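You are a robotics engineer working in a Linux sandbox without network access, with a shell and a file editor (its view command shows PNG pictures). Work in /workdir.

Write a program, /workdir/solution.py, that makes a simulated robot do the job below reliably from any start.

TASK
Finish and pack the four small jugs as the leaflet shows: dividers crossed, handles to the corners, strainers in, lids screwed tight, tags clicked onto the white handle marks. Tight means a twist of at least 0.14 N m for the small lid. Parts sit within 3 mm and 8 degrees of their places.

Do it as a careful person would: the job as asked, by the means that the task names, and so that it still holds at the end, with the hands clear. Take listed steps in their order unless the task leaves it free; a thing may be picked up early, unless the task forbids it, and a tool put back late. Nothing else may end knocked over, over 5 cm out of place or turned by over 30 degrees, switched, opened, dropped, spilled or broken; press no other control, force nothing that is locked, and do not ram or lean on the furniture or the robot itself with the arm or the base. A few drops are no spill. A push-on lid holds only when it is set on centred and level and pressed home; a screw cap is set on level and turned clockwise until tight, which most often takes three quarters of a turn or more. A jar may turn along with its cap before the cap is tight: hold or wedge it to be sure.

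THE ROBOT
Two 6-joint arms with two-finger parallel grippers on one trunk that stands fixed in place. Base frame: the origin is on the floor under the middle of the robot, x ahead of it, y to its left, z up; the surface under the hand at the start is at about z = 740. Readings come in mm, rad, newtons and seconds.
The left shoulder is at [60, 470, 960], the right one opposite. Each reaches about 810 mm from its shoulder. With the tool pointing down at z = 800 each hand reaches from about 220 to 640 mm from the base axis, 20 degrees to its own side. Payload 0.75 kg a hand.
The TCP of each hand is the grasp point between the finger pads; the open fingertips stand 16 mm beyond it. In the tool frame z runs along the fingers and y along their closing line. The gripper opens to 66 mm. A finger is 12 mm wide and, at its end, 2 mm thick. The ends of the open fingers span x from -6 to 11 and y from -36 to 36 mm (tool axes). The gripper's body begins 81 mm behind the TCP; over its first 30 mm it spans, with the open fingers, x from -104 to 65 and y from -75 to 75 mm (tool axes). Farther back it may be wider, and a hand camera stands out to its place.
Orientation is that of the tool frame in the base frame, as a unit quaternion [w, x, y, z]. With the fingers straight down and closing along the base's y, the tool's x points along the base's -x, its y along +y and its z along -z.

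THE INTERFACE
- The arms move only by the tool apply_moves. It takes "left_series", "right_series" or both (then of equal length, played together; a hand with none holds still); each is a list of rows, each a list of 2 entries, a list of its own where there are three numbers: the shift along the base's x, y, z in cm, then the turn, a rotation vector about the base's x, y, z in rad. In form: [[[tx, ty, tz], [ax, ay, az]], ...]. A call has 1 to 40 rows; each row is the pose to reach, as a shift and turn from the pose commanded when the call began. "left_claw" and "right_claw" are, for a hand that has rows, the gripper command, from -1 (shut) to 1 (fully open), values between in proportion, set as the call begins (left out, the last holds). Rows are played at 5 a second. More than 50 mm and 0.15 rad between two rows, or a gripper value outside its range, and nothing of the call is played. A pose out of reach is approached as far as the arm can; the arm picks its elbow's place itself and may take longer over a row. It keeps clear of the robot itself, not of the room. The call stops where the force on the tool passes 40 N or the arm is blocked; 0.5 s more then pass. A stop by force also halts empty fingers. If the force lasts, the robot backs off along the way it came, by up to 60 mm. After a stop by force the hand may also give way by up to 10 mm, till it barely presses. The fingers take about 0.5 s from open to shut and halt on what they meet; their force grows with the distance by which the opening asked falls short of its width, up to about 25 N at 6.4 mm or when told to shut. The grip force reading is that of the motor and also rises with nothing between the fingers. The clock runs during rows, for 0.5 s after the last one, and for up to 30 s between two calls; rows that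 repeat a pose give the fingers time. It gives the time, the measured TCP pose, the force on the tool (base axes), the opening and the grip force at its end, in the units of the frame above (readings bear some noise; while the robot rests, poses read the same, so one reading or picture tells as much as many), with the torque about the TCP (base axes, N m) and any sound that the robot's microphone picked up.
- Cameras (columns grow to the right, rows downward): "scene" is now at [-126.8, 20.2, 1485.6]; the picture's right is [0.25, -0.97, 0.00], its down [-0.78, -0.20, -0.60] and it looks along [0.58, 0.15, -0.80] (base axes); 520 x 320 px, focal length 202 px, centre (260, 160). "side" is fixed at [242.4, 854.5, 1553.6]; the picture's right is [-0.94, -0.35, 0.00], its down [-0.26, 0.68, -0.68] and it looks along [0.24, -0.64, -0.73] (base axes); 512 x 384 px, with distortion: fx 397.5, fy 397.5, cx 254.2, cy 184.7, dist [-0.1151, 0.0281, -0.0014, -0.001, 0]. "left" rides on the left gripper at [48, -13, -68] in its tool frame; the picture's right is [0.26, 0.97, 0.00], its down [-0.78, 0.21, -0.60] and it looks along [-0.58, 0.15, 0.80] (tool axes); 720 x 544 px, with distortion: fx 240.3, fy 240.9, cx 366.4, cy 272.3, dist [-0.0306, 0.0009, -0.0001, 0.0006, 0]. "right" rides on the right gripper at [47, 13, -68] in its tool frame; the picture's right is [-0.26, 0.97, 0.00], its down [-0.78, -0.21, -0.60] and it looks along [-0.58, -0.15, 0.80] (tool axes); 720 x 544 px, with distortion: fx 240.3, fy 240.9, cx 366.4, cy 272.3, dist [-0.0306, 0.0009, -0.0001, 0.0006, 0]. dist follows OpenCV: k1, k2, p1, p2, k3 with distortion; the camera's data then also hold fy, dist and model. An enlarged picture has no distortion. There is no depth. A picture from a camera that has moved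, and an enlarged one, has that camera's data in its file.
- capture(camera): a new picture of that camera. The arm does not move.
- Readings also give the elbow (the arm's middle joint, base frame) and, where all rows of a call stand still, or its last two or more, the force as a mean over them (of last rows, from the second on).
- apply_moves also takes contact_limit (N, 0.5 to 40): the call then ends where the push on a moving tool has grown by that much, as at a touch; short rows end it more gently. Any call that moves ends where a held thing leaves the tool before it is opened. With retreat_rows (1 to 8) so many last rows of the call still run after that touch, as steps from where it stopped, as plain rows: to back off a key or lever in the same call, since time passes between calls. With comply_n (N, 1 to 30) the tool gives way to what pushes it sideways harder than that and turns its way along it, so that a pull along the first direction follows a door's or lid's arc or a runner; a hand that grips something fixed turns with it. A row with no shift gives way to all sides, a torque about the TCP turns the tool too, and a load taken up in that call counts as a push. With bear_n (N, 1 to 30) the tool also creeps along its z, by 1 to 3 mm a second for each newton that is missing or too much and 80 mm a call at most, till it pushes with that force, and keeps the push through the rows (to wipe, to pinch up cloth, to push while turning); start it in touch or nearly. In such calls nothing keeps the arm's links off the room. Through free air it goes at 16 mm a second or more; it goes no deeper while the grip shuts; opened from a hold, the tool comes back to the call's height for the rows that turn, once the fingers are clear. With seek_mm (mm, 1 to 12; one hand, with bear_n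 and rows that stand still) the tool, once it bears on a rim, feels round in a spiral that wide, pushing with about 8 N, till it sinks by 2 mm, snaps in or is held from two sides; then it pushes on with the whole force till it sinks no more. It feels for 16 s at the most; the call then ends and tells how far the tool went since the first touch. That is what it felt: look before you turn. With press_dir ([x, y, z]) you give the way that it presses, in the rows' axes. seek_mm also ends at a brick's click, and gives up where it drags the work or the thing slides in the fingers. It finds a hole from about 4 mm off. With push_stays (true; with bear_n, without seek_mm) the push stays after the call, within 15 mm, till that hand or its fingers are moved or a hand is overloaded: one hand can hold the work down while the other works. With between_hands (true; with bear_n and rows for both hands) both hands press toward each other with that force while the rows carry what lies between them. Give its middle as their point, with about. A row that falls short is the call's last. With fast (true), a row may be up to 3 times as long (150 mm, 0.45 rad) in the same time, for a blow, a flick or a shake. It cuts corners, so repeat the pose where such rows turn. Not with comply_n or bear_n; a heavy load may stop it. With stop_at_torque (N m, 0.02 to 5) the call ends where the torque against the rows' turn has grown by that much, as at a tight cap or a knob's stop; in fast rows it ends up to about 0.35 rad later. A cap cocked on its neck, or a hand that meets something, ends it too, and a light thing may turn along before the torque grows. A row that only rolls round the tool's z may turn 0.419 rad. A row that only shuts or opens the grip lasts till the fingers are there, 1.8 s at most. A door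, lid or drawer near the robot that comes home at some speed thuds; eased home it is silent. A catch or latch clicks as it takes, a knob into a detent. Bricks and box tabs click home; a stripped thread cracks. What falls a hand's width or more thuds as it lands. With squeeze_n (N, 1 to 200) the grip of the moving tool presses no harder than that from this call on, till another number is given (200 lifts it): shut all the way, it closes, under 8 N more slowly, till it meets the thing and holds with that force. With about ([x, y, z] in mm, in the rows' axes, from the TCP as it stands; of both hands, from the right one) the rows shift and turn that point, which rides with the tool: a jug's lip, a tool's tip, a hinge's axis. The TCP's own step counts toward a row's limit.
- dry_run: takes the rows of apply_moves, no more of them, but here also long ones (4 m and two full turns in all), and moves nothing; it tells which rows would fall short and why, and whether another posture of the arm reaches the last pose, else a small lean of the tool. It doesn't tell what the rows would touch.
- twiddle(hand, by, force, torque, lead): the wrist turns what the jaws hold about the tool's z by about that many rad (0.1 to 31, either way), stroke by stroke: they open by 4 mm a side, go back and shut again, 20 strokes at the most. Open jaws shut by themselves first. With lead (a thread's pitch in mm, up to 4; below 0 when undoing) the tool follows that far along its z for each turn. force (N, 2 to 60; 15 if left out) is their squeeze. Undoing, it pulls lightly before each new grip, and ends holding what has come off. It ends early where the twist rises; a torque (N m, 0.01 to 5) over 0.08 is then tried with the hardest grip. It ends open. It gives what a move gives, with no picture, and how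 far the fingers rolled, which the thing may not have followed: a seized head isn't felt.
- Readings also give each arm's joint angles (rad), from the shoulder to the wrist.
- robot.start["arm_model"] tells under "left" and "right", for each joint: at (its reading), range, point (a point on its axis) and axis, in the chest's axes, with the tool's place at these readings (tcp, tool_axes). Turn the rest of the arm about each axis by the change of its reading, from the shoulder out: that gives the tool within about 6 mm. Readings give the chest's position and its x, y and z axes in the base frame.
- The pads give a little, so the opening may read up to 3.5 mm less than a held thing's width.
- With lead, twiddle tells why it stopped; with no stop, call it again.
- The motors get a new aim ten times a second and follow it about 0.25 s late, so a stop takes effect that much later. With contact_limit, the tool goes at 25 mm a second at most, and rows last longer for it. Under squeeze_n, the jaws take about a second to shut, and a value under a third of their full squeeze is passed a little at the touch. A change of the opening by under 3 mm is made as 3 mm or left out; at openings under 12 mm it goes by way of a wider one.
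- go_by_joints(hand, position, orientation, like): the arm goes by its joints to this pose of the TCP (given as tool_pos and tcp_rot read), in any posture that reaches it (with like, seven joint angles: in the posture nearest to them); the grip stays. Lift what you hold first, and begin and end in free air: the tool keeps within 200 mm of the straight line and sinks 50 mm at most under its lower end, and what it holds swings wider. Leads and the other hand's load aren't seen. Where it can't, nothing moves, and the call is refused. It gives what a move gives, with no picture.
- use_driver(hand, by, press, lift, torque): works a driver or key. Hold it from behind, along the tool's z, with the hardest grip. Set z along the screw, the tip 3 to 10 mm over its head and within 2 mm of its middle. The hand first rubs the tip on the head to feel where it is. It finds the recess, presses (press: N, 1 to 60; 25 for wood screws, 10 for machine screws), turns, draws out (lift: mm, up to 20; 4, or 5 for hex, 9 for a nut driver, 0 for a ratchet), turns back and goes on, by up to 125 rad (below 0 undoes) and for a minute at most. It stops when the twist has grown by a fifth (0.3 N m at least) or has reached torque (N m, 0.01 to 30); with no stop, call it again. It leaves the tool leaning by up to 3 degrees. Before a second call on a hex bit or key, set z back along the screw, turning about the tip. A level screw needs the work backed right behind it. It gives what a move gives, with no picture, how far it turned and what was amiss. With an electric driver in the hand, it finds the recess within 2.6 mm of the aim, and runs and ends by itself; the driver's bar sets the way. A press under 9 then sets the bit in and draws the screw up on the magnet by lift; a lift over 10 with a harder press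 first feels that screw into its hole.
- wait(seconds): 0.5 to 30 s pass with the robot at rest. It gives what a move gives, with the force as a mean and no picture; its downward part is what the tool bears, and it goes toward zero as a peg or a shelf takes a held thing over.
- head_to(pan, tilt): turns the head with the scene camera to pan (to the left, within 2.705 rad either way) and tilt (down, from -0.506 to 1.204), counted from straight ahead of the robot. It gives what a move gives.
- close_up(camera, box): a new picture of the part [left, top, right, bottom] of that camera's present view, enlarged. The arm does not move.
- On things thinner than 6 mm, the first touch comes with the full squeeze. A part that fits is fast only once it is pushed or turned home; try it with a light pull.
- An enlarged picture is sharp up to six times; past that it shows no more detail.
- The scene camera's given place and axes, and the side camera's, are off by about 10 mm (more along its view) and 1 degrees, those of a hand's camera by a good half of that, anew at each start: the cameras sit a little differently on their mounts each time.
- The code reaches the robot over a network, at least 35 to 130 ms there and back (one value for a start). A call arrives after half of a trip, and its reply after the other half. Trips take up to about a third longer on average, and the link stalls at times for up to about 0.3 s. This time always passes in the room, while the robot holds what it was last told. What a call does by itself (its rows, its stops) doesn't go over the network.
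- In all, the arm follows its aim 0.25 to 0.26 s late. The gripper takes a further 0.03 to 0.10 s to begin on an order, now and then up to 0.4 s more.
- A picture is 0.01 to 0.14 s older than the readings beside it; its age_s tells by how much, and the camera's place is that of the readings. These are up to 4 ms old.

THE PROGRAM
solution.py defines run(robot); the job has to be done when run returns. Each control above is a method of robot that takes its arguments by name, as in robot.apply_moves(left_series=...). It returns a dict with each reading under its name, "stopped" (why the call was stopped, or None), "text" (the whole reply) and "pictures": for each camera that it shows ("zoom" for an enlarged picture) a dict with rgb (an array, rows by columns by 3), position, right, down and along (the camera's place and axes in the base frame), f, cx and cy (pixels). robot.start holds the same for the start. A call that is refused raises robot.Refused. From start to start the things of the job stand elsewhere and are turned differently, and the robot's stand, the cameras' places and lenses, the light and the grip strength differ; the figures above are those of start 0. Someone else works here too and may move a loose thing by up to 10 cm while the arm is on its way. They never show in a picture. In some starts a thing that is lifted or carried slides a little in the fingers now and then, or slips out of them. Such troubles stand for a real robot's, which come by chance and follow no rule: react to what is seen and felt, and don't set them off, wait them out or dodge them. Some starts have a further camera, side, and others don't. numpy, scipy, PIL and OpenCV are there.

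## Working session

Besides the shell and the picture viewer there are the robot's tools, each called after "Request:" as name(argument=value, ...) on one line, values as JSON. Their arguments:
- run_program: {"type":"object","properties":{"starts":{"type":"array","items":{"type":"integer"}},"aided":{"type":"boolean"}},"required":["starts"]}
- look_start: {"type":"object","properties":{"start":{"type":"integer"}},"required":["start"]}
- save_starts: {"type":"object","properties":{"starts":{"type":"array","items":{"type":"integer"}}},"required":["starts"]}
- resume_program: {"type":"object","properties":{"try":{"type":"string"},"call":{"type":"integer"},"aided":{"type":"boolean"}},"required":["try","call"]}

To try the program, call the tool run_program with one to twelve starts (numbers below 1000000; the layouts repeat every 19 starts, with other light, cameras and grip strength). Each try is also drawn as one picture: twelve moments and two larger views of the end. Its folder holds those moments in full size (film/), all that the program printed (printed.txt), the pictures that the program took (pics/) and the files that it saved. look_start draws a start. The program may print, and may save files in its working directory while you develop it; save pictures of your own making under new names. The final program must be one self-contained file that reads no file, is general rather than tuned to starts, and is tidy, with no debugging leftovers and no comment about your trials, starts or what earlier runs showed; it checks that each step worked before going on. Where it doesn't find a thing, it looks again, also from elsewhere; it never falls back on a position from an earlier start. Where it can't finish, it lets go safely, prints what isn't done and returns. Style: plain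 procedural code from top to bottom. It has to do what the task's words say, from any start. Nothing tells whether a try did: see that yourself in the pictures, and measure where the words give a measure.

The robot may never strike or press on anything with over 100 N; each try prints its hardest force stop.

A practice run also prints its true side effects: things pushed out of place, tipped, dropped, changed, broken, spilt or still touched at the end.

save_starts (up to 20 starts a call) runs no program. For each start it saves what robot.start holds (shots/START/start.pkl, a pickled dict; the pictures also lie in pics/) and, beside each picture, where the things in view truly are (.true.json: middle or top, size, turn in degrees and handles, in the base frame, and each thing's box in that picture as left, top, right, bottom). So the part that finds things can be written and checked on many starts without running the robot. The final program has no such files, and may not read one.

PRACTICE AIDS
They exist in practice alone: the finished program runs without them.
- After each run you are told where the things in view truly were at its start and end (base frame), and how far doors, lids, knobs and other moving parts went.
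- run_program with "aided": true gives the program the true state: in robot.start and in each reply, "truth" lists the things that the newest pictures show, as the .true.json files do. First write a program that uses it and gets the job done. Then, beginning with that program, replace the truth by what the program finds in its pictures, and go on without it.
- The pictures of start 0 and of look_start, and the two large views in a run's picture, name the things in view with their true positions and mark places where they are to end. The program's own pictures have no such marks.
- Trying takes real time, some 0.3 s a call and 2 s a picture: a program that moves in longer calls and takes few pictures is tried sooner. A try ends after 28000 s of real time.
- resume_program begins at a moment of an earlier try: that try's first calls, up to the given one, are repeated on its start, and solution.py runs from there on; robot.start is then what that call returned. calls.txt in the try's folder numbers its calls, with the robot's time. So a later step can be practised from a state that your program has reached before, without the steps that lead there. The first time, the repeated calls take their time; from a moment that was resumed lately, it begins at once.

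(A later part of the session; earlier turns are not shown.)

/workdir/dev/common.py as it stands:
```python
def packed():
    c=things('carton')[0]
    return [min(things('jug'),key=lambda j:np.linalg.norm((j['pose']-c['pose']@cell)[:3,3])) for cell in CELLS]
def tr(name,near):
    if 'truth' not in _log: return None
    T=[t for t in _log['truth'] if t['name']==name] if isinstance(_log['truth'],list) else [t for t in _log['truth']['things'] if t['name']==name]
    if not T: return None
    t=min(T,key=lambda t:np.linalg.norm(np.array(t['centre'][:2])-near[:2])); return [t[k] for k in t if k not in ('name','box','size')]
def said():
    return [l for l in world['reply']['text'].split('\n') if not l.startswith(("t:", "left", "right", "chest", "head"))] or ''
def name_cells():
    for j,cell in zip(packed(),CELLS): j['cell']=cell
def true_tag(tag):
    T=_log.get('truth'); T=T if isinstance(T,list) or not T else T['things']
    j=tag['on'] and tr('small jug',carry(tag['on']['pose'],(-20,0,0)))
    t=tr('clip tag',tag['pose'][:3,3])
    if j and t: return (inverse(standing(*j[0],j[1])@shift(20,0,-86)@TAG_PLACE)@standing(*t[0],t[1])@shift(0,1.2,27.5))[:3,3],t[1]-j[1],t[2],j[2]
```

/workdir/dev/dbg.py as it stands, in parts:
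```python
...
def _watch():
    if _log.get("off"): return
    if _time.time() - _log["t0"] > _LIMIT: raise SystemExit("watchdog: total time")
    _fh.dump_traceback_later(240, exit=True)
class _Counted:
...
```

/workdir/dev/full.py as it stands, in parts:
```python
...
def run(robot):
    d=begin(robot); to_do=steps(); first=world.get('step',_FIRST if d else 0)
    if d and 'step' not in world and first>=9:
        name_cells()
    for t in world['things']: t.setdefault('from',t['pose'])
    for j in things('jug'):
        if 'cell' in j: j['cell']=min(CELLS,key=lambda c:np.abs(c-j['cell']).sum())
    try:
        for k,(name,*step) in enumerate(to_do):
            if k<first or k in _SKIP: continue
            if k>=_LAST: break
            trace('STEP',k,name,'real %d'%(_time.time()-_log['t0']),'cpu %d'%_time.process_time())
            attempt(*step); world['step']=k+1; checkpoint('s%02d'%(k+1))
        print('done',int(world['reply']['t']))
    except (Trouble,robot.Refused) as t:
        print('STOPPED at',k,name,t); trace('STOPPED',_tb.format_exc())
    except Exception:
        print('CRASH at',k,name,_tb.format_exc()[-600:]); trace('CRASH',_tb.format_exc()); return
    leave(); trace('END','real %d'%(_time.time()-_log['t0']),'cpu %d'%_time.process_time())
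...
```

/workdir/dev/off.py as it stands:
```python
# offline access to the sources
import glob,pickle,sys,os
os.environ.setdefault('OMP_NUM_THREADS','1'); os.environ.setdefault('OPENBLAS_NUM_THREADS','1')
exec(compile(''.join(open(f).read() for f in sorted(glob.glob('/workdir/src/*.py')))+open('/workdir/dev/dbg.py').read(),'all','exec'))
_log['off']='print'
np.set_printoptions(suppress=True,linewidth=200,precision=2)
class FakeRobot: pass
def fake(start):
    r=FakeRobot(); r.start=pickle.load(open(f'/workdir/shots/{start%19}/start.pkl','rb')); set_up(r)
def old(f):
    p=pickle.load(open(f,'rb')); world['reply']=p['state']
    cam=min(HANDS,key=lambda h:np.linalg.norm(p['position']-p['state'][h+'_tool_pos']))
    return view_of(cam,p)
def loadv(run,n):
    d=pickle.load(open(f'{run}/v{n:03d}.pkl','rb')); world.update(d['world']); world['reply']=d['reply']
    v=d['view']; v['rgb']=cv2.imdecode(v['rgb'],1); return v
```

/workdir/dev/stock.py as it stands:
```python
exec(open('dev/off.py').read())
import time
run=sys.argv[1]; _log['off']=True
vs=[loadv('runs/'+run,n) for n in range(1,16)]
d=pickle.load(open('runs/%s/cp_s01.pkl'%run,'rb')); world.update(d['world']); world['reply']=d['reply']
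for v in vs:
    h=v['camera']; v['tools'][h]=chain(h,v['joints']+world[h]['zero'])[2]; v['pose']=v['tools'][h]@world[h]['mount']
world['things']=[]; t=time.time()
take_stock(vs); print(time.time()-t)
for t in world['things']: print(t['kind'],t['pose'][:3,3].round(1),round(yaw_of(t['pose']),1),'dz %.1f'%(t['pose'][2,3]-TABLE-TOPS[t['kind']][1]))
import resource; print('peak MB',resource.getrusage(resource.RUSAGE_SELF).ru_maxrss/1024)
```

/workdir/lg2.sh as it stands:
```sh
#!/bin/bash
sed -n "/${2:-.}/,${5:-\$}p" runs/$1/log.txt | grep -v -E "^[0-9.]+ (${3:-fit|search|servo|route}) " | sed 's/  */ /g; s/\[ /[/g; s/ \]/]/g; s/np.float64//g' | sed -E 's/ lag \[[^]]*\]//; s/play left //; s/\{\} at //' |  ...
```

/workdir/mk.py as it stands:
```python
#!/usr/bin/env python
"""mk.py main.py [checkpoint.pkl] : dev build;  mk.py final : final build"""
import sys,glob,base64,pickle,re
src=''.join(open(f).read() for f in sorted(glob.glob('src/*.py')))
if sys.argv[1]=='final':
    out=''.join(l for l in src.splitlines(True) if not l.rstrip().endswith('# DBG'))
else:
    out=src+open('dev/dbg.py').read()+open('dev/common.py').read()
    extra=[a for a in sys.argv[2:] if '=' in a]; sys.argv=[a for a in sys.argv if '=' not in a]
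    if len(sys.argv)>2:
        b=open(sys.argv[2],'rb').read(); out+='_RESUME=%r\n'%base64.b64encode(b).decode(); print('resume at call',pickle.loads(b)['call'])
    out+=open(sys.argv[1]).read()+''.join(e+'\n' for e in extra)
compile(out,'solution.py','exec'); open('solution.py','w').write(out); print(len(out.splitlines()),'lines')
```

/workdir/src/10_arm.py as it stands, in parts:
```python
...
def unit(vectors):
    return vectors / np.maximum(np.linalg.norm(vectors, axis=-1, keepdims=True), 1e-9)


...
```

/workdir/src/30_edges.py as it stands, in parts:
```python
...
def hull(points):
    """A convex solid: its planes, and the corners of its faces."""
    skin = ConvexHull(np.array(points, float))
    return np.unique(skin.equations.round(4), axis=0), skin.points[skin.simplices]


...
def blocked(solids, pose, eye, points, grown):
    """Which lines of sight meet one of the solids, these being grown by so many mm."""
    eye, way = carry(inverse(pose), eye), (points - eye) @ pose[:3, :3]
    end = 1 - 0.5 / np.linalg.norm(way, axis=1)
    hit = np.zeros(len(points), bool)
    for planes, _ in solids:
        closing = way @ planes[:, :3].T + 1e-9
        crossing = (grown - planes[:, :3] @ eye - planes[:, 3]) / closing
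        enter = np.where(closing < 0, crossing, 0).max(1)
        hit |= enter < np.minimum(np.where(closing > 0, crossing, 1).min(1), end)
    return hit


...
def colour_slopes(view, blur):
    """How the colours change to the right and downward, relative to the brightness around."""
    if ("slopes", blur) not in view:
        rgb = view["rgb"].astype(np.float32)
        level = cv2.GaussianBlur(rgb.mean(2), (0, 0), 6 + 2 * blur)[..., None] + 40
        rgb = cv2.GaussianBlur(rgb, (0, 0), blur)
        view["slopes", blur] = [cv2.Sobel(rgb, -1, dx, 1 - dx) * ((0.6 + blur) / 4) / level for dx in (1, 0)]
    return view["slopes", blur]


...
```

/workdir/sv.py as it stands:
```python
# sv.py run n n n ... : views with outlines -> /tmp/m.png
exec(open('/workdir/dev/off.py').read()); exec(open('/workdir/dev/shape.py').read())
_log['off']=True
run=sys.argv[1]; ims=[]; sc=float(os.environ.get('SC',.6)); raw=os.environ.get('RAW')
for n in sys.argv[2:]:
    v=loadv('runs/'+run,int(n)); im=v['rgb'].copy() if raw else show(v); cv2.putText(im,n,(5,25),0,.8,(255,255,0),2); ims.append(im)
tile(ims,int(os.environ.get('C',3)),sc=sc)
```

```bash
cd /workdir && python - <<'E'
def sub(f,a,b):
    s=open(f).read(); assert s.count(a)==1,(f,a,s.count(a)); open(f,'w').write(s.replace(a,b))
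f='src/30_edges.py'
sub(f,'''    """A convex solid: its planes, and the corners of its faces."""
    skin = ConvexHull(np.array(points, float))
    return np.unique(skin.equations.round(4), axis=0), skin.points[skin.simplices]
''','''    """A convex solid: its planes, the corners of its faces, and the middle and radius of a ball round it."""
    skin = ConvexHull(np.array(points, float))
    middle = (skin.min_bound + skin.max_bound) / 2
    return (np.unique(skin.equations.round(4), axis=0), skin.points[skin.simplices], middle,
            np.linalg.norm(skin.points - middle, axis=1).max())
''')
sub(f,'''    end = 1 - 0.5 / np.linalg.norm(way, axis=1)
    hit = np.zeros(len(points), bool)
    for planes, _ in solids:
        closing = way @ planes[:, :3].T + 1e-9
        crossing = (grown - planes[:, :3] @ eye - planes[:, 3]) / closing
        enter = np.where(closing < 0, crossing, 0).max(1)
        hit |= enter < np.minimum(np.where(closing > 0, crossing, 1).min(1), end)
    return hit
''','''    length = np.sqrt(np.einsum("ij,ij->i", way, way))
    hit = np.zeros(len(points), bool)
    for planes, _, middle, radius in solids:
        near = (way @ (middle - eye) / length) ** 2 > (middle - eye) @ (middle - eye) - (radius + 2) ** 2
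        if near.any():
            closing = planes[:, :3] @ way[near].T + 1e-9
            crossing = (grown - planes[:, :3] @ eye - planes[:, 3])[:, None] / closing
            enter = np.where(closing < 0, crossing, 0).max(0)
            hit[near] |= enter < np.minimum(np.where(closing > 0, crossing, 1).min(0), 1 - 0.5 / length[near])
    return hit
''')
sub(f,'''    if ("slopes", blur) not in view:
''','''    if view.get("blur") != blur:
''')
sub(f,'''        view["slopes", blur] = [cv2.Sobel(rgb, -1, dx, 1 - dx) * ((0.6 + blur) / 4) / level for dx in (1, 0)]
    return view["slopes", blur]
''','''        view["slopes"] = [cv2.Sobel(rgb, -1, dx, 1 - dx) * ((0.6 + blur) / 4) / level for dx in (1, 0)]
        view["blur"] = blur
    return view["slopes"]
''')
sub('src/10_arm.py','''np.maximum(np.linalg.norm(vectors, axis=-1, keepdims=True), 1e-9)''','''np.sqrt(np.einsum("...i,...i", vectors, vectors) + 1e-18)[..., None]''')
sub('dev/dbg.py','dump_traceback_later(240','dump_traceback_later(600')
E
python -m cProfile -o /tmp/prof dev/stock.py 047_start6 | tail -23 | sed -n '1,8p;21,23p'; python - <<'E'
import pstats; pstats.Stats('/tmp/prof').sort_stats('tottime').print_stats(8)
E
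```

```text
21.33650279045105
carton [461.5 211.1 740.9] -0.0 dz 0.9
divider [520.8 -78.3 741.8] -92.4 dz 1.8
cross divider [ 609.9 -101.9  742.3] -85.7 dz 2.3
jug [620.6 608.1 740.4] 5.1 dz 0.4
jug [567.2 447.9 740.5] 29.6 dz 0.5
jug [369.7 605.4 740.4] 36.2 dz 0.4
jug [375.5 441.7 740.1] 171.3 dz 0.1
tag [ 461.4 -176.8  808.5] -89.7 dz 0.5
peak MB 404.5390625
Mon Dec 28 05:11:57 2026    /tmp/prof

         4000161 function calls (3979343 primitive calls) in 22.040 seconds

   Ordered by: internal time
   List reduced from 2298 to 8 due to restriction <8>

   ncalls  tottime  percall  cumtime  percall filename:lineno(function)
      117    4.414    0.038   11.818    0.101 all:953(edge_maps)
        8    2.776    0.347   17.018    2.127 all:972(candidates)
    35334    1.997    0.000    1.997    0.000 {built-in method numpy._core._multiarray_umath.c_einsum}
    18595    1.889    0.000    2.492    0.000 all:615(blocked)
   145813    1.630    0.000    1.630    0.000 {method 'reduce' of 'numpy.ufunc' objects}
     8393    1.570    0.000    2.425    0.000 all:379(project)
    15569    0.731    0.000    1.477    0.000 all:94(unit)
      226    0.660    0.003    0.660    0.003 {GaussianBlur}
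```

```bash
cd /workdir && sed -i "s/'cpu %d'%_time.process_time())\$/'cpu %d'%_time.process_time(),'MB %d'%(__import__('resource').getrusage(0).ru_maxrss\/1024))/" dev/full.py && grep -c MB dev/full.py && python mk.py dev/full.py '_LIMIT=9000' && rm -rf runs/049_start*/pics runs/049_start*/v*.pkl
```

```text
2
2279 lines
```

Request:
run_program(starts=[1,2,4,7,9,14,15,16], aided=true)

```text
start 1: the program ran to its end; ended at 1771 s after 1319 calls; force stops 0; side effects: none; picture: runs/050_start1/film.png
truly, at the start (base frame, mm): display carton middle [470.0, 215.0, 790.0], turned -89.0 degrees; card divider middle [519.0, -61.0, 785.0], turned -88.0 degrees; card divider middle [606.0, -98.0, 785.0], turned -85.0 degrees; small jug middle [379.0, 427.0, 826.0], turned 9.0 degrees; tea strainer middle [402.0, 40.0, 767.0], turned -102.0 degrees; small jug middle [357.0, 587.0, 826.0], turned 2.0 degrees; tea strainer middle [404.0, -43.0, 767.0], turned -83.0 degrees; small jug middle [560.0, 432.0, 826.0], turned -8.0 degrees; tea strainer middle [400.0, -129.0, 767.0], turned -85.0 degrees; small jug middle [536.0, 600.0, 826.0], turned -38.0 degrees; tea strainer middle [407.0, -199.0, 767.0], turned -100.0 degrees; small lid middle [311.0, 36.0, 756.0], turned 38.0 degrees; clip tag middle [460.0, -14.0, 780.0], turned -90.0 degrees; small lid middle [311.0, -52.0, 756.0], turned 32.0 degrees; clip tag middle [460.0, -68.0, 780.0], turned -90.0 degrees; small lid middle [312.0, -141.0, 756.0], turned 43.0 degrees
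truly, at the end (base frame, mm): display carton middle [446.0, 221.0, 790.0], turned -94.0 degrees; card divider middle [447.0, 222.0, 789.0], turned -93.0 degrees; card divider middle [446.0, 223.0, 789.0], turned -10.0 degrees; small jug middle [384.0, 294.0, 830.0], turned -49.0 degrees; small jug middle [367.0, 173.0, 830.0], turned 50.0 degrees; tea strainer middle [503.0, 270.0, 876.0], turned -168.0 degrees; small jug middle [519.0, 284.0, 830.0], turned -138.0 degrees; tea strainer middle [379.0, 188.0, 876.0], turned -124.0 degrees; small jug middle [511.0, 149.0, 830.0], turned 128.0 degrees; tea strainer middle [397.0, 278.0, 876.0], turned -91.0 degrees; small lid middle [509.0, 276.0, 920.0], turned -138.0 degrees; clip tag middle [460.0, -14.0, 780.0], turned -90.0 degrees; small lid middle [503.0, 160.0, 920.0], turned 128.0 degrees; clip tag middle [460.0, -68.0, 780.0], turned -90.0 degrees; small lid middle [376.0, 183.0, 920.0], turned 50.0 degrees; clip tag middle [460.0, -122.0, 780.0], turned -90.0 degrees
Trouble: a jug does not stay on its place
Trouble: a jug does not stay on its place
Trouble: a jug does not stay on its place
Trouble: a jug does not stay on its place
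STOPPED at 15 lid 3 three tries have failed

start 2: the program ran to its end; ended at 1806 s after 1301 calls; force stops 0; side effects: none; picture: runs/050_start2/film.png
truly, at the start (base frame, mm): display carton middle [505.0, 190.0, 790.0], turned -92.0 degrees; card divider middle [526.0, -91.0, 785.0], turned -87.0 degrees; card divider middle [630.0, -89.0, 785.0], turned -91.0 degrees; small jug middle [359.0, 419.0, 826.0], turned 8.0 degrees; tea strainer middle [315.0, 152.0, 767.0], turned -55.0 degrees; small jug middle [355.0, 577.0, 826.0], turned 2.0 degrees; tea strainer middle [398.0, -61.0, 767.0], turned -93.0 degrees; small jug middle [577.0, 440.0, 826.0], turned -13.0 degrees; tea strainer middle [397.0, -140.0, 767.0], turned -92.0 degrees; small jug middle [595.0, 585.0, 826.0], turned -12.0 degrees; tea strainer middle [397.0, -211.0, 767.0], turned -90.0 degrees; small lid middle [311.0, 36.0, 756.0], turned 38.0 degrees; clip tag middle [460.0, -14.0, 780.0], turned -90.0 degrees; small lid middle [311.0, -52.0, 756.0], turned 32.0 degrees; clip tag middle [460.0, -68.0, 780.0], turned -90.0 degrees; small lid middle [312.0, -141.0, 756.0], turned 43.0 degrees
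truly, at the end (base frame, mm): display carton middle [472.0, 221.0, 790.0], turned -92.0 degrees; card divider middle [472.0, 223.0, 789.0], turned -92.0 degrees; card divider middle [472.0, 223.0, 789.0], turned 1.0 degrees; small jug middle [539.0, 151.0, 830.0], turned 132.0 degrees; tea strainer middle [525.0, 274.0, 876.0], turned -133.0 degrees; small jug middle [541.0, 287.0, 830.0], turned -138.0 degrees; tea strainer middle [525.0, 165.0, 876.0], turned -55.0 degrees; small jug middle [402.0, 156.0, 830.0], turned 40.0 degrees; tea strainer middle [417.0, 168.0, 876.0], turned 31.0 degrees; small jug middle [407.0, 291.0, 830.0], turned -47.0 degrees; tea strainer middle [420.0, 276.0, 876.0], turned -77.0 degrees; small lid middle [530.0, 161.0, 920.0], turned 133.0 degrees; clip tag middle [377.0, 136.0, 889.0], turned 40.0 degrees; small lid middle [531.0, 278.0, 920.0], turned -138.0 degrees; clip tag middle [565.0, 308.0, 889.0], turned -137.0 degrees; small lid middle [412.0, 165.0, 920.0], turned 41.0 degrees
Trouble: the left hand finds no free way
Trouble: a jug is not where it was put
Trouble: a jug is not where it was put
Trouble: a tag does not go on the jug
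STOPPED at 20 tag 4 three tries have failed

start 4: the program ran to its end; ended at 1744 s after 1203 calls; force stops 0; side effects: none; picture: runs/050_start4/film.png
truly, at the start (base frame, mm): display carton middle [473.0, 220.0, 790.0], turned -90.0 degrees; card divider middle [525.0, -91.0, 785.0], turned -91.0 degrees; card divider middle [607.0, -93.0, 785.0], turned -94.0 degrees; small jug middle [338.0, 416.0, 826.0], turned -10.0 degrees; tea strainer middle [397.0, 20.0, 767.0], turned -90.0 degrees; small jug middle [336.0, 530.0, 826.0], turned 1.0 degrees; tea strainer middle [397.0, -55.0, 767.0], turned -86.0 degrees; small jug middle [528.0, 442.0, 826.0], turned -18.0 degrees; tea strainer middle [397.0, -141.0, 767.0], turned -95.0 degrees; small jug middle [554.0, 622.0, 826.0], turned 24.0 degrees; tea strainer middle [404.0, -220.0, 767.0], turned -76.0 degrees; small lid middle [311.0, 36.0, 756.0], turned 38.0 degrees; clip tag middle [460.0, -14.0, 780.0], turned -90.0 degrees; small lid middle [311.0, -52.0, 756.0], turned 32.0 degrees; clip tag middle [460.0, -68.0, 780.0], turned -90.0 degrees; small lid middle [312.0, -141.0, 756.0], turned 43.0 degrees
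truly, at the end (base frame, mm): display carton middle [466.0, 225.0, 790.0], turned -91.0 degrees; card divider middle [465.0, 225.0, 789.0], turned -91.0 degrees; card divider middle [466.0, 225.0, 789.0], turned -1.0 degrees; small jug middle [399.0, 294.0, 830.0], turned -45.0 degrees; tea strainer middle [519.0, 172.0, 876.0], turned -48.0 degrees; small jug middle [533.0, 156.0, 830.0], turned 133.0 degrees; tea strainer middle [520.0, 277.0, 876.0], turned -131.0 degrees; small jug middle [536.0, 292.0, 830.0], turned -137.0 degrees; tea strainer middle [410.0, 172.0, 876.0], turned -106.0 degrees; small jug middle [396.0, 158.0, 830.0], turned 44.0 degrees; tea strainer middle [412.0, 278.0, 876.0], turned 120.0 degrees; small lid middle [526.0, 283.0, 920.0], turned -137.0 degrees; clip tag middle [373.0, 136.0, 889.0], turned 43.0 degrees; small lid middle [524.0, 166.0, 920.0], turned 133.0 degrees; clip tag middle [376.0, 316.0, 889.0], turned -45.0 degrees; small lid middle [405.0, 167.0, 920.0], turned 44.0 degrees
Trouble: the left hand finds no free way
Trouble: the left hand finds no free way
done 1739

start 7: the program ran to its end; ended at 393 s after 304 calls; force stops 0; side effects: fin divider is still touched; picture: runs/050_start7/film.png
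truly, at the start (base frame, mm): display carton middle [441.0, 216.0, 790.0], turned -92.0 degrees; card divider middle [533.0, -112.0, 785.0], turned -89.0 degrees; card divider middle [645.0, -121.0, 785.0], turned -91.0 degrees; small jug middle [386.0, 448.0, 826.0], turned 0.0 degrees; tea strainer middle [400.0, 5.0, 767.0], turned -100.0 degrees; small jug middle [361.0, 591.0, 826.0], turned 3.0 degrees; tea strainer middle [397.0, -57.0, 767.0], turned -90.0 degrees; small jug middle [561.0, 418.0, 826.0], turned 5.0 degrees; tea strainer middle [401.0, -146.0, 767.0], turned -81.0 degrees; small jug middle [523.0, 577.0, 826.0], turned 9.0 degrees; tea strainer middle [405.0, -227.0, 767.0], turned -77.0 degrees; small lid middle [311.0, 36.0, 756.0], turned 38.0 degrees; clip tag middle [460.0, -14.0, 780.0], turned -90.0 degrees; small lid middle [311.0, -52.0, 756.0], turned 32.0 degrees; clip tag middle [460.0, -68.0, 780.0], turned -90.0 degrees; small lid middle [312.0, -141.0, 756.0], turned 43.0 degrees
truly, at the end (base frame, mm): display carton middle [394.0, 198.0, 790.0], turned -96.0 degrees; card divider middle [363.0, 201.0, 789.0], turned -84.0 degrees; card divider middle [332.0, 204.0, 892.0], turned -6.0 degrees; small jug middle [386.0, 448.0, 826.0], turned 0.0 degrees; tea strainer middle [400.0, 5.0, 767.0], turned -100.0 degrees; small jug middle [361.0, 591.0, 826.0], turned 3.0 degrees; tea strainer middle [397.0, -57.0, 767.0], turned -90.0 degrees; small jug middle [561.0, 418.0, 826.0], turned 5.0 degrees; tea strainer middle [401.0, -146.0, 767.0], turned -81.0 degrees; small jug middle [523.0, 577.0, 826.0], turned 9.0 degrees; tea strainer middle [405.0, -227.0, 767.0], turned -77.0 degrees; small lid middle [311.0, 36.0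, 756.0], turned 38.0 degrees; clip tag middle [460.0, -14.0, 780.0], turned -90.0 degrees; small lid middle [311.0, -52.0, 756.0], turned 32.0 degrees; clip tag middle [460.0, -68.0, 780.0], turned -90.0 degrees; small lid middle [312.0, -141.0, 756.0], turned 43.0 degrees
Trouble: a divider does not go down into the carton
Trouble: a divider does not go down into the carton
Trouble: a divider does not go down into the carton
STOPPED at 3 cross divider three tries have failed
Trouble: the left hand finds no free way

start 9: the program ran to its end; ended at 828 s after 553 calls; force stops 0; side effects: none; picture: runs/050_start9/film.png
truly, at the start (base frame, mm): display carton middle [459.0, 212.0, 790.0], turned -91.0 degrees; card divider middle [522.0, -109.0, 785.0], turned -88.0 degrees; card divider middle [633.0, -56.0, 785.0], turned -85.0 degrees; small jug middle [349.0, 410.0, 826.0], turned 2.0 degrees; tea strainer middle [398.0, 6.0, 767.0], turned -82.0 degrees; small jug middle [366.0, 543.0, 826.0], turned -18.0 degrees; tea strainer middle [404.0, -70.0, 767.0], turned -84.0 degrees; small jug middle [583.0, 444.0, 826.0], turned 5.0 degrees; tea strainer middle [403.0, -144.0, 767.0], turned -90.0 degrees; small jug middle [620.0, 605.0, 826.0], turned 7.0 degrees; tea strainer middle [410.0, -261.0, 767.0], turned -51.0 degrees; small lid middle [311.0, 36.0, 756.0], turned 38.0 degrees; clip tag middle [460.0, -14.0, 780.0], turned -90.0 degrees; small lid middle [311.0, -52.0, 756.0], turned 32.0 degrees; clip tag middle [460.0, -68.0, 780.0], turned -90.0 degrees; small lid middle [312.0, -141.0, 756.0], turned 43.0 degrees
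truly, at the end (base frame, mm): display carton middle [438.0, 210.0, 790.0], turned -91.0 degrees; card divider middle [437.0, 210.0, 789.0], turned -91.0 degrees; card divider middle [438.0, 211.0, 789.0], turned -1.0 degrees; small jug middle [507.0, 278.0, 830.0], turned -136.0 degrees; tea strainer middle [495.0, 158.0, 876.0], turned -46.0 degrees; small jug middle [506.0, 143.0, 830.0], turned 128.0 degrees; tea strainer middle [494.0, 263.0, 876.0], turned 50.0 degrees; small jug middle [369.0, 144.0, 830.0], turned 44.0 degrees; tea strainer middle [384.0, 158.0, 876.0], turned -16.0 degrees; small jug middle [371.0, 279.0, 830.0], turned -46.0 degrees; tea strainer middle [385.0, 265.0, 876.0], turned -67.0 degrees; small lid middle [311.0, 36.0, 756.0], turned 38.0 degrees; clip tag middle [460.0, -14.0, 780.0], turned -90.0 degrees; small lid middle [498.0, 153.0, 920.0], turned 127.0 degrees; clip tag middle [460.0, -68.0, 780.0], turned -90.0 degrees; small lid middle [312.0, -141.0, 756.0], turned 43.0 degrees
Trouble: a jug is not where it was put
Trouble: a jug is not where it was put
Trouble: a jug is not where it was put
STOPPED at 13 lid 1 three tries have failed

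start 14: the program ran to its end; ended at 456 s after 297 calls; force stops 0; side effects: fin jug is still touched; picture: runs/050_start14/film.png
truly, at the start (base frame, mm): display carton middle [490.0, 212.0, 790.0], turned -90.0 degrees; card divider middle [525.0, -102.0, 785.0], turned -88.0 degrees; card divider middle [611.0, -70.0, 785.0], turned -86.0 degrees; small jug middle [339.0, 415.0, 826.0], turned -10.0 degrees; tea strainer middle [409.0, 23.0, 767.0], turned -84.0 degrees; small jug middle [359.0, 550.0, 826.0], turned -7.0 degrees; tea strainer middle [402.0, -53.0, 767.0], turned -87.0 degrees; small jug middle [526.0, 414.0, 826.0], turned 10.0 degrees; tea strainer middle [396.0, -124.0, 767.0], turned -86.0 degrees; small jug middle [519.0, 598.0, 826.0], turned 6.0 degrees; tea strainer middle [411.0, -211.0, 767.0], turned -94.0 degrees; small lid middle [311.0, 36.0, 756.0], turned 38.0 degrees; clip tag middle [460.0, -14.0, 780.0], turned -90.0 degrees; small lid middle [311.0, -52.0, 756.0], turned 32.0 degrees; clip tag middle [460.0, -68.0, 780.0], turned -90.0 degrees; small lid middle [312.0, -141.0, 756.0], turned 43.0 degrees
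truly, at the end (base frame, mm): display carton middle [440.0, 210.0, 790.0], turned -84.0 degrees; card divider middle [439.0, 211.0, 789.0], turned -84.0 degrees; card divider middle [439.0, 211.0, 789.0], turned 6.0 degrees; small jug middle [510.0, 145.0, 830.0], turned 158.0 degrees; tea strainer middle [409.0, 23.0, 767.0], turned -84.0 degrees; small jug middle [359.0, 550.0, 826.0], turned -7.0 degrees; tea strainer middle [402.0, -53.0, 767.0], turned -87.0 degrees; small jug middle [370.0, 337.0, 947.0], turned 81.0 degrees; tea strainer middle [396.0, -124.0, 767.0], turned -86.0 degrees; small jug middle [519.0, 598.0, 826.0], turned 6.0 degrees; tea strainer middle [411.0, -211.0, 767.0], turned -94.0 degrees; small lid middle [311.0, 36.0, 756.0], turned 38.0 degrees; clip tag middle [460.0, -14.0, 780.0], turned -90.0 degrees; small lid middle [311.0, -52.0, 756.0], turned 32.0 degrees; clip tag middle [460.0, -68.0, 780.0], turned -90.0 degrees; small lid middle [312.0, -141.0, 756.0], turned 43.0 degrees
Trouble: a carton is not to be found
Trouble: a carton is not to be found
Trouble: a carton is not to be found
STOPPED at 6 jug 2 three tries have failed
Trouble: the jug is not in the hand

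start 15: the program ran to its end; ended at 1820 s after 1241 calls; force stops 0; side effects: none; picture: runs/050_start15/film.png
truly, at the start (base frame, mm): display carton middle [460.0, 210.0, 790.0], turned -90.0 degrees; card divider middle [520.0, -98.0, 785.0], turned -91.0 degrees; card divider middle [597.0, -102.0, 785.0], turned -89.0 degrees; small jug middle [351.0, 426.0, 826.0], turned -8.0 degrees; tea strainer middle [404.0, 22.0, 767.0], turned -98.0 degrees; small jug middle [367.0, 608.0, 826.0], turned 15.0 degrees; tea strainer middle [403.0, -64.0, 767.0], turned -95.0 degrees; small jug middle [618.0, 423.0, 826.0], turned -18.0 degrees; tea strainer middle [397.0, -134.0, 767.0], turned -90.0 degrees; small jug middle [571.0, 616.0, 826.0], turned -32.0 degrees; tea strainer middle [405.0, -207.0, 767.0], turned -100.0 degrees; small lid middle [311.0, 36.0, 756.0], turned 38.0 degrees; clip tag middle [460.0, -14.0, 780.0], turned -90.0 degrees; small lid middle [311.0, -52.0, 756.0], turned 32.0 degrees; clip tag middle [460.0, -68.0, 780.0], turned -90.0 degrees; small lid middle [312.0, -141.0, 756.0], turned 43.0 degrees
truly, at the end (base frame, mm): display carton middle [455.0, 217.0, 790.0], turned -91.0 degrees; card divider middle [455.0, 219.0, 789.0], turned -91.0 degrees; card divider middle [456.0, 219.0, 789.0], turned -2.0 degrees; small jug middle [523.0, 148.0, 830.0], turned 133.0 degrees; tea strainer middle [507.0, 163.0, 876.0], turned -25.0 degrees; small jug middle [524.0, 284.0, 830.0], turned -137.0 degrees; tea strainer middle [508.0, 270.0, 876.0], turned 39.0 degrees; small jug middle [388.0, 287.0, 830.0], turned -48.0 degrees; tea strainer middle [399.0, 164.0, 876.0], turned 45.0 degrees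; small jug middle [386.0, 150.0, 830.0], turned 44.0 degrees; tea strainer middle [400.0, 272.0, 876.0], turned 1.0 degrees; small lid middle [514.0, 275.0, 920.0], turned -136.0 degrees; clip tag middle [366.0, 311.0, 889.0], turned -47.0 degrees; small lid middle [514.0, 158.0, 920.0], turned 134.0 degrees; clip tag middle [547.0, 305.0, 889.0], turned -136.0 degrees; small lid middle [395.0, 159.0, 920.0], turned 44.0 degrees
Trouble: the left hand finds no free way
done 1816

start 16: the program ran to its end; ended at 1625 s after 1123 calls; force stops 0; side effects: fin tag is still touched; picture: runs/050_start16/film.png
truly, at the start (base frame, mm): display carton middle [470.0, 224.0, 790.0], turned -91.0 degrees; card divider middle [517.0, -78.0, 785.0], turned -90.0 degrees; card divider middle [603.0, -103.0, 785.0], turned -88.0 degrees; small jug middle [355.0, 426.0, 826.0], turned 5.0 degrees; tea strainer middle [398.0, 53.0, 767.0], turned -91.0 degrees; small jug middle [376.0, 607.0, 826.0], turned -5.0 degrees; tea strainer middle [402.0, -36.0, 767.0], turned -73.0 degrees; small jug middle [521.0, 454.0, 826.0], turned -8.0 degrees; tea strainer middle [410.0, -102.0, 767.0], turned -100.0 degrees; small jug middle [604.0, 609.0, 826.0], turned 6.0 degrees; tea strainer middle [399.0, -229.0, 767.0], turned -82.0 degrees; small lid middle [311.0, 36.0, 756.0], turned 38.0 degrees; clip tag middle [460.0, -14.0, 780.0], turned -90.0 degrees; small lid middle [311.0, -52.0, 756.0], turned 32.0 degrees; clip tag middle [460.0, -68.0, 780.0], turned -90.0 degrees; small lid middle [312.0, -141.0, 756.0], turned 43.0 degrees
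truly, at the end (base frame, mm): display carton middle [464.0, 236.0, 790.0], turned -87.0 degrees; card divider middle [463.0, 236.0, 789.0], turned -88.0 degrees; card divider middle [463.0, 235.0, 789.0], turned 3.0 degrees; small jug middle [537.0, 169.0, 830.0], turned 140.0 degrees; tea strainer middle [521.0, 183.0, 876.0], turned 109.0 degrees; small jug middle [401.0, 166.0, 830.0], turned 49.0 degrees; tea strainer middle [514.0, 290.0, 876.0], turned -148.0 degrees; small jug middle [529.0, 305.0, 830.0], turned -136.0 degrees; tea strainer middle [414.0, 180.0, 876.0], turned -171.0 degrees; small jug middle [394.0, 295.0, 830.0], turned -37.0 degrees; tea strainer middle [411.0, 283.0, 876.0], turned -74.0 degrees; small lid middle [527.0, 178.0, 920.0], turned 136.0 degrees; clip tag middle [-64.0, 41.0, 1119.0], turned -52.0 degrees; small lid middle [520.0, 296.0, 920.0], turned -139.0 degrees; clip tag middle [460.0, -68.0, 780.0], turned -90.0 degrees; small lid middle [409.0, 176.0, 920.0], turned 50.0 degrees
Trouble: a jug does not stay on its place
Trouble: the left arm was stopped: stopped in row 2 (left hand): the arm was blocked; the commanded pose is now the measured one
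Trouble: the left hand finds no free way
Trouble: the left hand finds no free way
STOPPED at 17 tag 1 three tries have failed
Trouble: the left hand finds no free way
```

```bash
cd /workdir; for s in 1 2 4 15; do tail -1 runs/050_start$s/log.txt; done; ./lg2.sh 050_start7 'STEP 2 ' 'fit|search|servo|route|play|view' 170 | cut -d' ' -f2- | grep -v "^match divider\|^checkpoint" | head -60
```

```text
1770.8 END real 1355 cpu 161 MB 448
1805.6 END real 1343 cpu 150 MB 447
1744.3 END real 1176 cpu 117 MB 451
1820.4 END real 1221 cpu 129 MB 449
STEP 2 divider real 155 cpu 38 MB 450
PICK right divider 3.27 [101.42 0. 86.] lean 0.00 yaw 180.00
AT divider [-0.01 -0.31 0.71 0.08 0.04 0.07]
hold divider pose [340.61 31.09 883.98] -90.20 tilt 1.24 found 0.91
PICK left divider 1.67 [-53.42 0. 86.] lean 0.00 yaw -0.00
AT divider [-0.14 0. -1.34 0.33 0.22 -0.04]
hold divider pose [438.38 211.69 878.28] -90.84 tilt 4.92 found 0.85
match carton [438.05 219.3 738.96] -1.28 0.02 by [-0.14 0. 0.28 -0.01 0.01 0.03] found 1.00 1.00
match carton [437.67 219.31 739.13] -1.39 0.04 by [-0.38 0.01 0.17 -0.04 0.02 -0.1] found 1.00 1.00
PAST -5.69
hold divider pose [438.27 218.98 744.47] -90.80 tilt 0.49 found 0.74
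LEFT 0.12 [0.6 -0.33 1.33 -0.37 0.31 0.59]
match carton [438.26 224.46 739.03] -1.29 0.03 by [0.59 5.14 -0.1 -0.03 0.01 0.1] found 1.00 1.00
OFF divider [-0.21 -0.08 0.32] 0.30
STEP 3 cross divider real 209 cpu 39 MB 450
PICK right cross divider 5.63 [118.5 -21.39 84.9] lean 16.00 yaw 90.00
match cross divider [644.64 -116.72 739.15] -90.33 0.09 by [0.48 0.23 -0.83 -0.08 0.03 0.04] found 0.89 0.89
match cross divider [644.71 -117.01 739.5] -90.29 0.04 by [0.06 -0.29 0.34 -0.03 0.02 0.04] found 0.77 0.77
AT cross divider [0.24 -0.04 -0.38 -0.11 0.03 -0.14]
hold cross divider pose [335.4 29.62 882.78] -89.41 tilt 1.46 found 0.80
PICK left cross divider 1.67 [-53.42 0. 86.] lean 0.00 yaw -0.00
match cross divider [335.28 27.88 882.44] -89.66 1.69 by [-0.37 -1.9 -0.98 1.55 -0.56 -0.26] found 0.71 0.72
match cross divider [334.94 26.51 882.16] -89.66 1.77 by [-0.3 -1.18 -0.67 -0.05 0.24 0.] found 0.79 0.77
AT cross divider [0.04 -0.15 -1.61 0.09 0.08 -0.11]
hold cross divider pose [432.42 226.41 866.57] -2.78 tilt 5.39 found 0.67
match carton [438.26 224.23 739.24] -1.26 0.02 by [-0. -0.22 0.21 -0. 0.02 0.03] found 0.94 0.94
match carton [438.26 224.43 739.25] -0.36 0.00 by [0. 0.2 0.01 -0. 0. 0.9] found 1.00 1.00
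PAST -6.49
hold cross divider pose [442.08 222.41 807.61] -2.43 tilt 2.87 found 0.73
LEFT 56.91 [3.83 -2.03 64.35 1.07 -2.66 -2.05]
hold cross divider pose [464.24 229.49 904.41] 5.09 tilt 29.36 found 0.64
match carton [438.26 224.35 739.12] -0.55 0.03 by [-0. -0.08 -0.13 -0. 0.03 -0.19] found 1.00 1.00
match carton [435.25 221.15 738.89] -2.32 0.01 by [-3.01 -3.21 -0.23 0.01 -0.01 -1.77] found 0.88 0.88
PAST -3.79
hold cross divider pose [432.29 217.62 818.68] 1.38 tilt 1.62 found 0.53
LEFT 82.05 [-2.96 -3.53 75.79 -0.48 -1.55 3.69]
hold cross divider pose [448.75 220.68 873.63] -1.78 tilt 6.24 found 0.61
match carton [435.25 221.15 738.89] -2.32 0.00 by [0. 0. 0. 0. 0. 0.] found 0.00 0.41
found carton (413 217 -1: 0.26) (355 219 -1: 0.20) (311 221 -3: 0.19) (453 215 -1: 0.16) (545 213 -1: 0.12)
match carton [412.75 216.26 739.56] -2.46 0.05 by [-0.5 -0.89 -0.44 -0.02 -0.05 -0.46] found 1.00 1.00
hold cross divider pose [426.77 213.13 872.97] -3.19 tilt 4.78 found 0.72
match carton [412.34 216.17 739.31] -2.44 0.04 by [-0.41 -0.09 -0.25 -0.02 -0.04 0.02] found 1.00 1.00
match carton [411.96 213.63 739.26] -2.52 0.02 by [-0.38 -2.54 -0.05 -0.01 -0.01 -0.09] found 0.98 0.98
PAST -5.93
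hold cross divider pose [418.39 209.86 816.41] -0.29 tilt 2.46 found 0.73
LEFT 72.01 [6.43 -3.77 73.15 -1.78 -1.7 2.21]
TROUBLE a divider does not go down into the carton
hold cross divider pose [418.64 211.91 876.01] -3.45 tilt 5.16 found 0.75
match carton [411.92 209.26 739.41] -2.58 0.01 by [-0.04 -4.37 0.15 -0.01 0. -0.06] found 0.99 0.99
hold cross divider pose [418.75 209.23 873.41] -2.59 tilt 4.39 found 0.80
match carton [412.12 209.1 739.18] -2.56 0.03 by [0.21 -0.16 -0.23 -0.01 -0.02 0.02] found 0.98 0.98
match carton [412.05 208.44 739.08] -2.58 0.01 by [-0.07 -0.66 -0.1 -0.01 -0.01 -0.02] found 0.98 0.98
PAST -5.77
hold cross divider pose [416.6 205.58 810.81] -1.38 tilt 0.86 found 0.75
LEFT 71.90 [4.55 -2.86 67.73 -0.67 0.55 1.21]
hold cross divider pose [419.93 208.36 875.12] -3.08 tilt 4.23 found 0.80
match carton [412.13 206.45 739.12] -2.47 0.02 by [0.08 -1.99 0.04 -0.02 -0.01 0.11] found 0.99 0.99
match carton [411.82 206.37 739.2] -2.47 0.00 by [-0.32 -0.08 0.08 -0. 0. -0.01] found 1.00 1.00
PAST -5.99
hold cross divider pose [417.28 203.74 811.54] -0.98 tilt 1.11 found 0.74
```

```bash
cd /workdir && ./lg2.sh 050_start7 'STEP 2 ' 'fit|search|servo|route' 150 | awk '/hold divider/{c++} c==2' | head -32; ./lg2.sh 050_start7 'STEP 3 ' 'fit|search|servo|route' 150 | awk '/hold cross/{c++} c==2' | head -32
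```

```text
135.2 hold divider pose [438.38 211.69 878.28] -90.84 tilt 4.92 found 0.85
135.2 view 22 left
135.2 match carton [438.05 219.3 738.96] -1.28 0.02 by [-0.14 0. 0.28 -0.01 0.01 0.03] found 1.00 1.00
137.0 4 [437.74 272.01 945.32] F [0.2, -0.7, 2.7] M [0.17, 0.17, -0.04] gap 1.90 21.10 
138.0 2 [438.22 272.12 936.64] F [-2.1, 1.1, 0.8] M [-0.06, -0.14, 0.04] gap 1.90 21.50 
139.2 3 [439.37 271.87 927.96] F [1.1, 0.3, 3.7] M [0.1, 0.15, -0.04] gap 1.90 21.40 
140.3 3 [439.91 271.75 915.78] F [1.0, -0.8, 2.6] M [0.15, 0.18, -0.03] gap 1.90 20.90 
141.5 3 [439.25 283.52 914.17] F [9.1, -5.1, 0.1] M [0.11, 0.15, -0.03] gap 1.90 21.00 
142.5 2 [439.05 286.4 915.71] F [8.3, -4.4, -1.1] M [-0.06, -0.03, 0.01] gap 1.90 21.10 
142.5 view 23 left
142.5 match carton [437.67 219.31 739.13] -1.39 0.04 by [-0.38 0.01 0.17 -0.04 0.02 -0.1] found 1.00 1.00
142.5 PAST -5.69
143.6 2 [438.1 285.96 914.68] F [8.5, -3.3, -0.4] M [0.0, 0.14, 0.0] gap 1.90 21.20 
144.8 3 [437.82 280.68 908.22] F [-7.9, 3.7, 1.4] M [-0.12, -0.14, 0.04] gap 1.90 21.70 
144.8 view 24 left
146.1 3 [439.5 278.87 895.68] F [-5.5, 2.7, 0.8] M [0.13, 0.2, 0.0] gap 1.90 20.70 
147.5 4 [439.42 276.58 881.77] F [-2.3, 1.8, 0.2] M [-0.07, -0.17, 0.0] gap 1.90 21.10 
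148.7 3 [437.99 277.33 868.72] F [0.1, -1.3, 3.2] M [0.11, 0.12, 0.0] gap 1.90 21.10 
149.8 3 [437.82 278.52 854.45] F [1.7, -0.9, 3.4] M [0.04, 0.21, 0.02] gap 1.90 20.90 
151.0 3 [440.82 278.12 840.7] F [1.7, -1.0, 3.1] M [0.12, 0.14, 0.01] gap 1.90 21.10 
152.2 3 [438.87 278.84 826.88] F [0.5, -0.6, 2.6] M [0.14, 0.13, -0.05] gap 1.90 21.20 
153.2 2 [439.22 278.03 825.5] F [-0.6, 0.8, 9.0] M [0.16, 0.2, -0.03] gap 1.90 20.60 
154.2 2 [439.35 278.25 825.] F [-5.5, 3.8, 18.6] M [0.27, 0.22, -0.07] gap 1.90 20.40 
155.1 1 [439.2 278.02 825.07] F [-3.2, 1.0, 10.7] M [0.22, 0.16, -0.05] gap 1.90 20.70 
155.1 view 25 left
219.7 hold cross divider pose [432.42 226.41 866.57] -2.78 tilt 5.39 found 0.67
219.7 view 34 left
219.7 match carton [438.26 224.23 739.24] -1.26 0.02 by [-0. -0.22 0.21 -0. 0.02 0.03] found 0.94 0.94
221.9 4 [382.11 225.53 938.18] F [7.0, -6.6, 0.4] M [0.09, 0.18, 0.03] gap 1.90 20.70 
222.9 2 [380.6 223.31 936.89] F [5.2, -5.0, -0.3] M [0.05, 0.13, 0.05] gap 1.90 21.40 
223.9 2 [380.73 223.08 936.9] F [7.2, -5.7, -0.8] M [0.15, 0.1, 0.03] gap 1.90 21.10 
224.9 2 [382.01 223.88 935.79] F [5.1, -6.0, 0.0] M [0.18, 0.09, 0.01] gap 1.90 21.40 
226.1 3 [381.92 223.33 928.94] F [1.2, -0.8, 3.1] M [0.14, 0.13, 0.01] gap 1.90 21.30 
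227.2 3 [380.69 224.82 916.94] F [0.2, -1.2, 2.6] M [0.09, 0.09, 0.02] gap 1.90 20.60 
228.4 3 [370.8 226.79 913.44] F [5.7, -6.0, -0.2] M [0.1, 0.11, 0.01] gap 1.90 21.30 
229.4 2 [366.6 224.3 915.97] F [6.3, -4.1, -0.4] M [-0.07, 0.03, 0.02] gap 1.90 21.00 
229.4 view 35 left
229.4 match carton [438.26 224.43 739.25] -0.36 0.00 by [0. 0.2 0.01 -0. 0. 0.9] found 1.00 1.00
229.4 PAST -6.49
230.7 3 [367.44 223.31 912.68] F [-5.7, 3.6, 0.0] M [-0.07, -0.17, -0.03] gap 1.90 21.10 
231.9 3 [374.92 223.59 907.35] F [-6.3, 4.5, 0.8] M [-0.04, -0.3, 0.0] gap 1.90 20.70 
231.9 view 36 left
233.4 4 [375.02 222.14 895.64] F [-0.1, 0.7, 3.8] M [0.07, -0.16, 0.08] gap 1.90 21.10 
234.6 3 [375.36 221.17 887.09] F [0.2, -1.2, 13.8] M [0.19, -0.06, 0.09] gap 2.30 21.30 
235.8 3 [376.17 220.54 881.96] F [-3.2, -0.4, 26.4] M [0.28, 0.03, 0.13] gap 2.30 21.50 
236.5 1 [376.31 220.52 881.62] F [-0.9, 0.0, 14.8] M [0.2, 0.09, 0.09] gap 2.30 20.90 
236.5 view 37 left
```

```bash
cd /workdir && SC=0.62 python sv.py 050_start7 23 24 35 36 37 33
```

```text
(no output)
```

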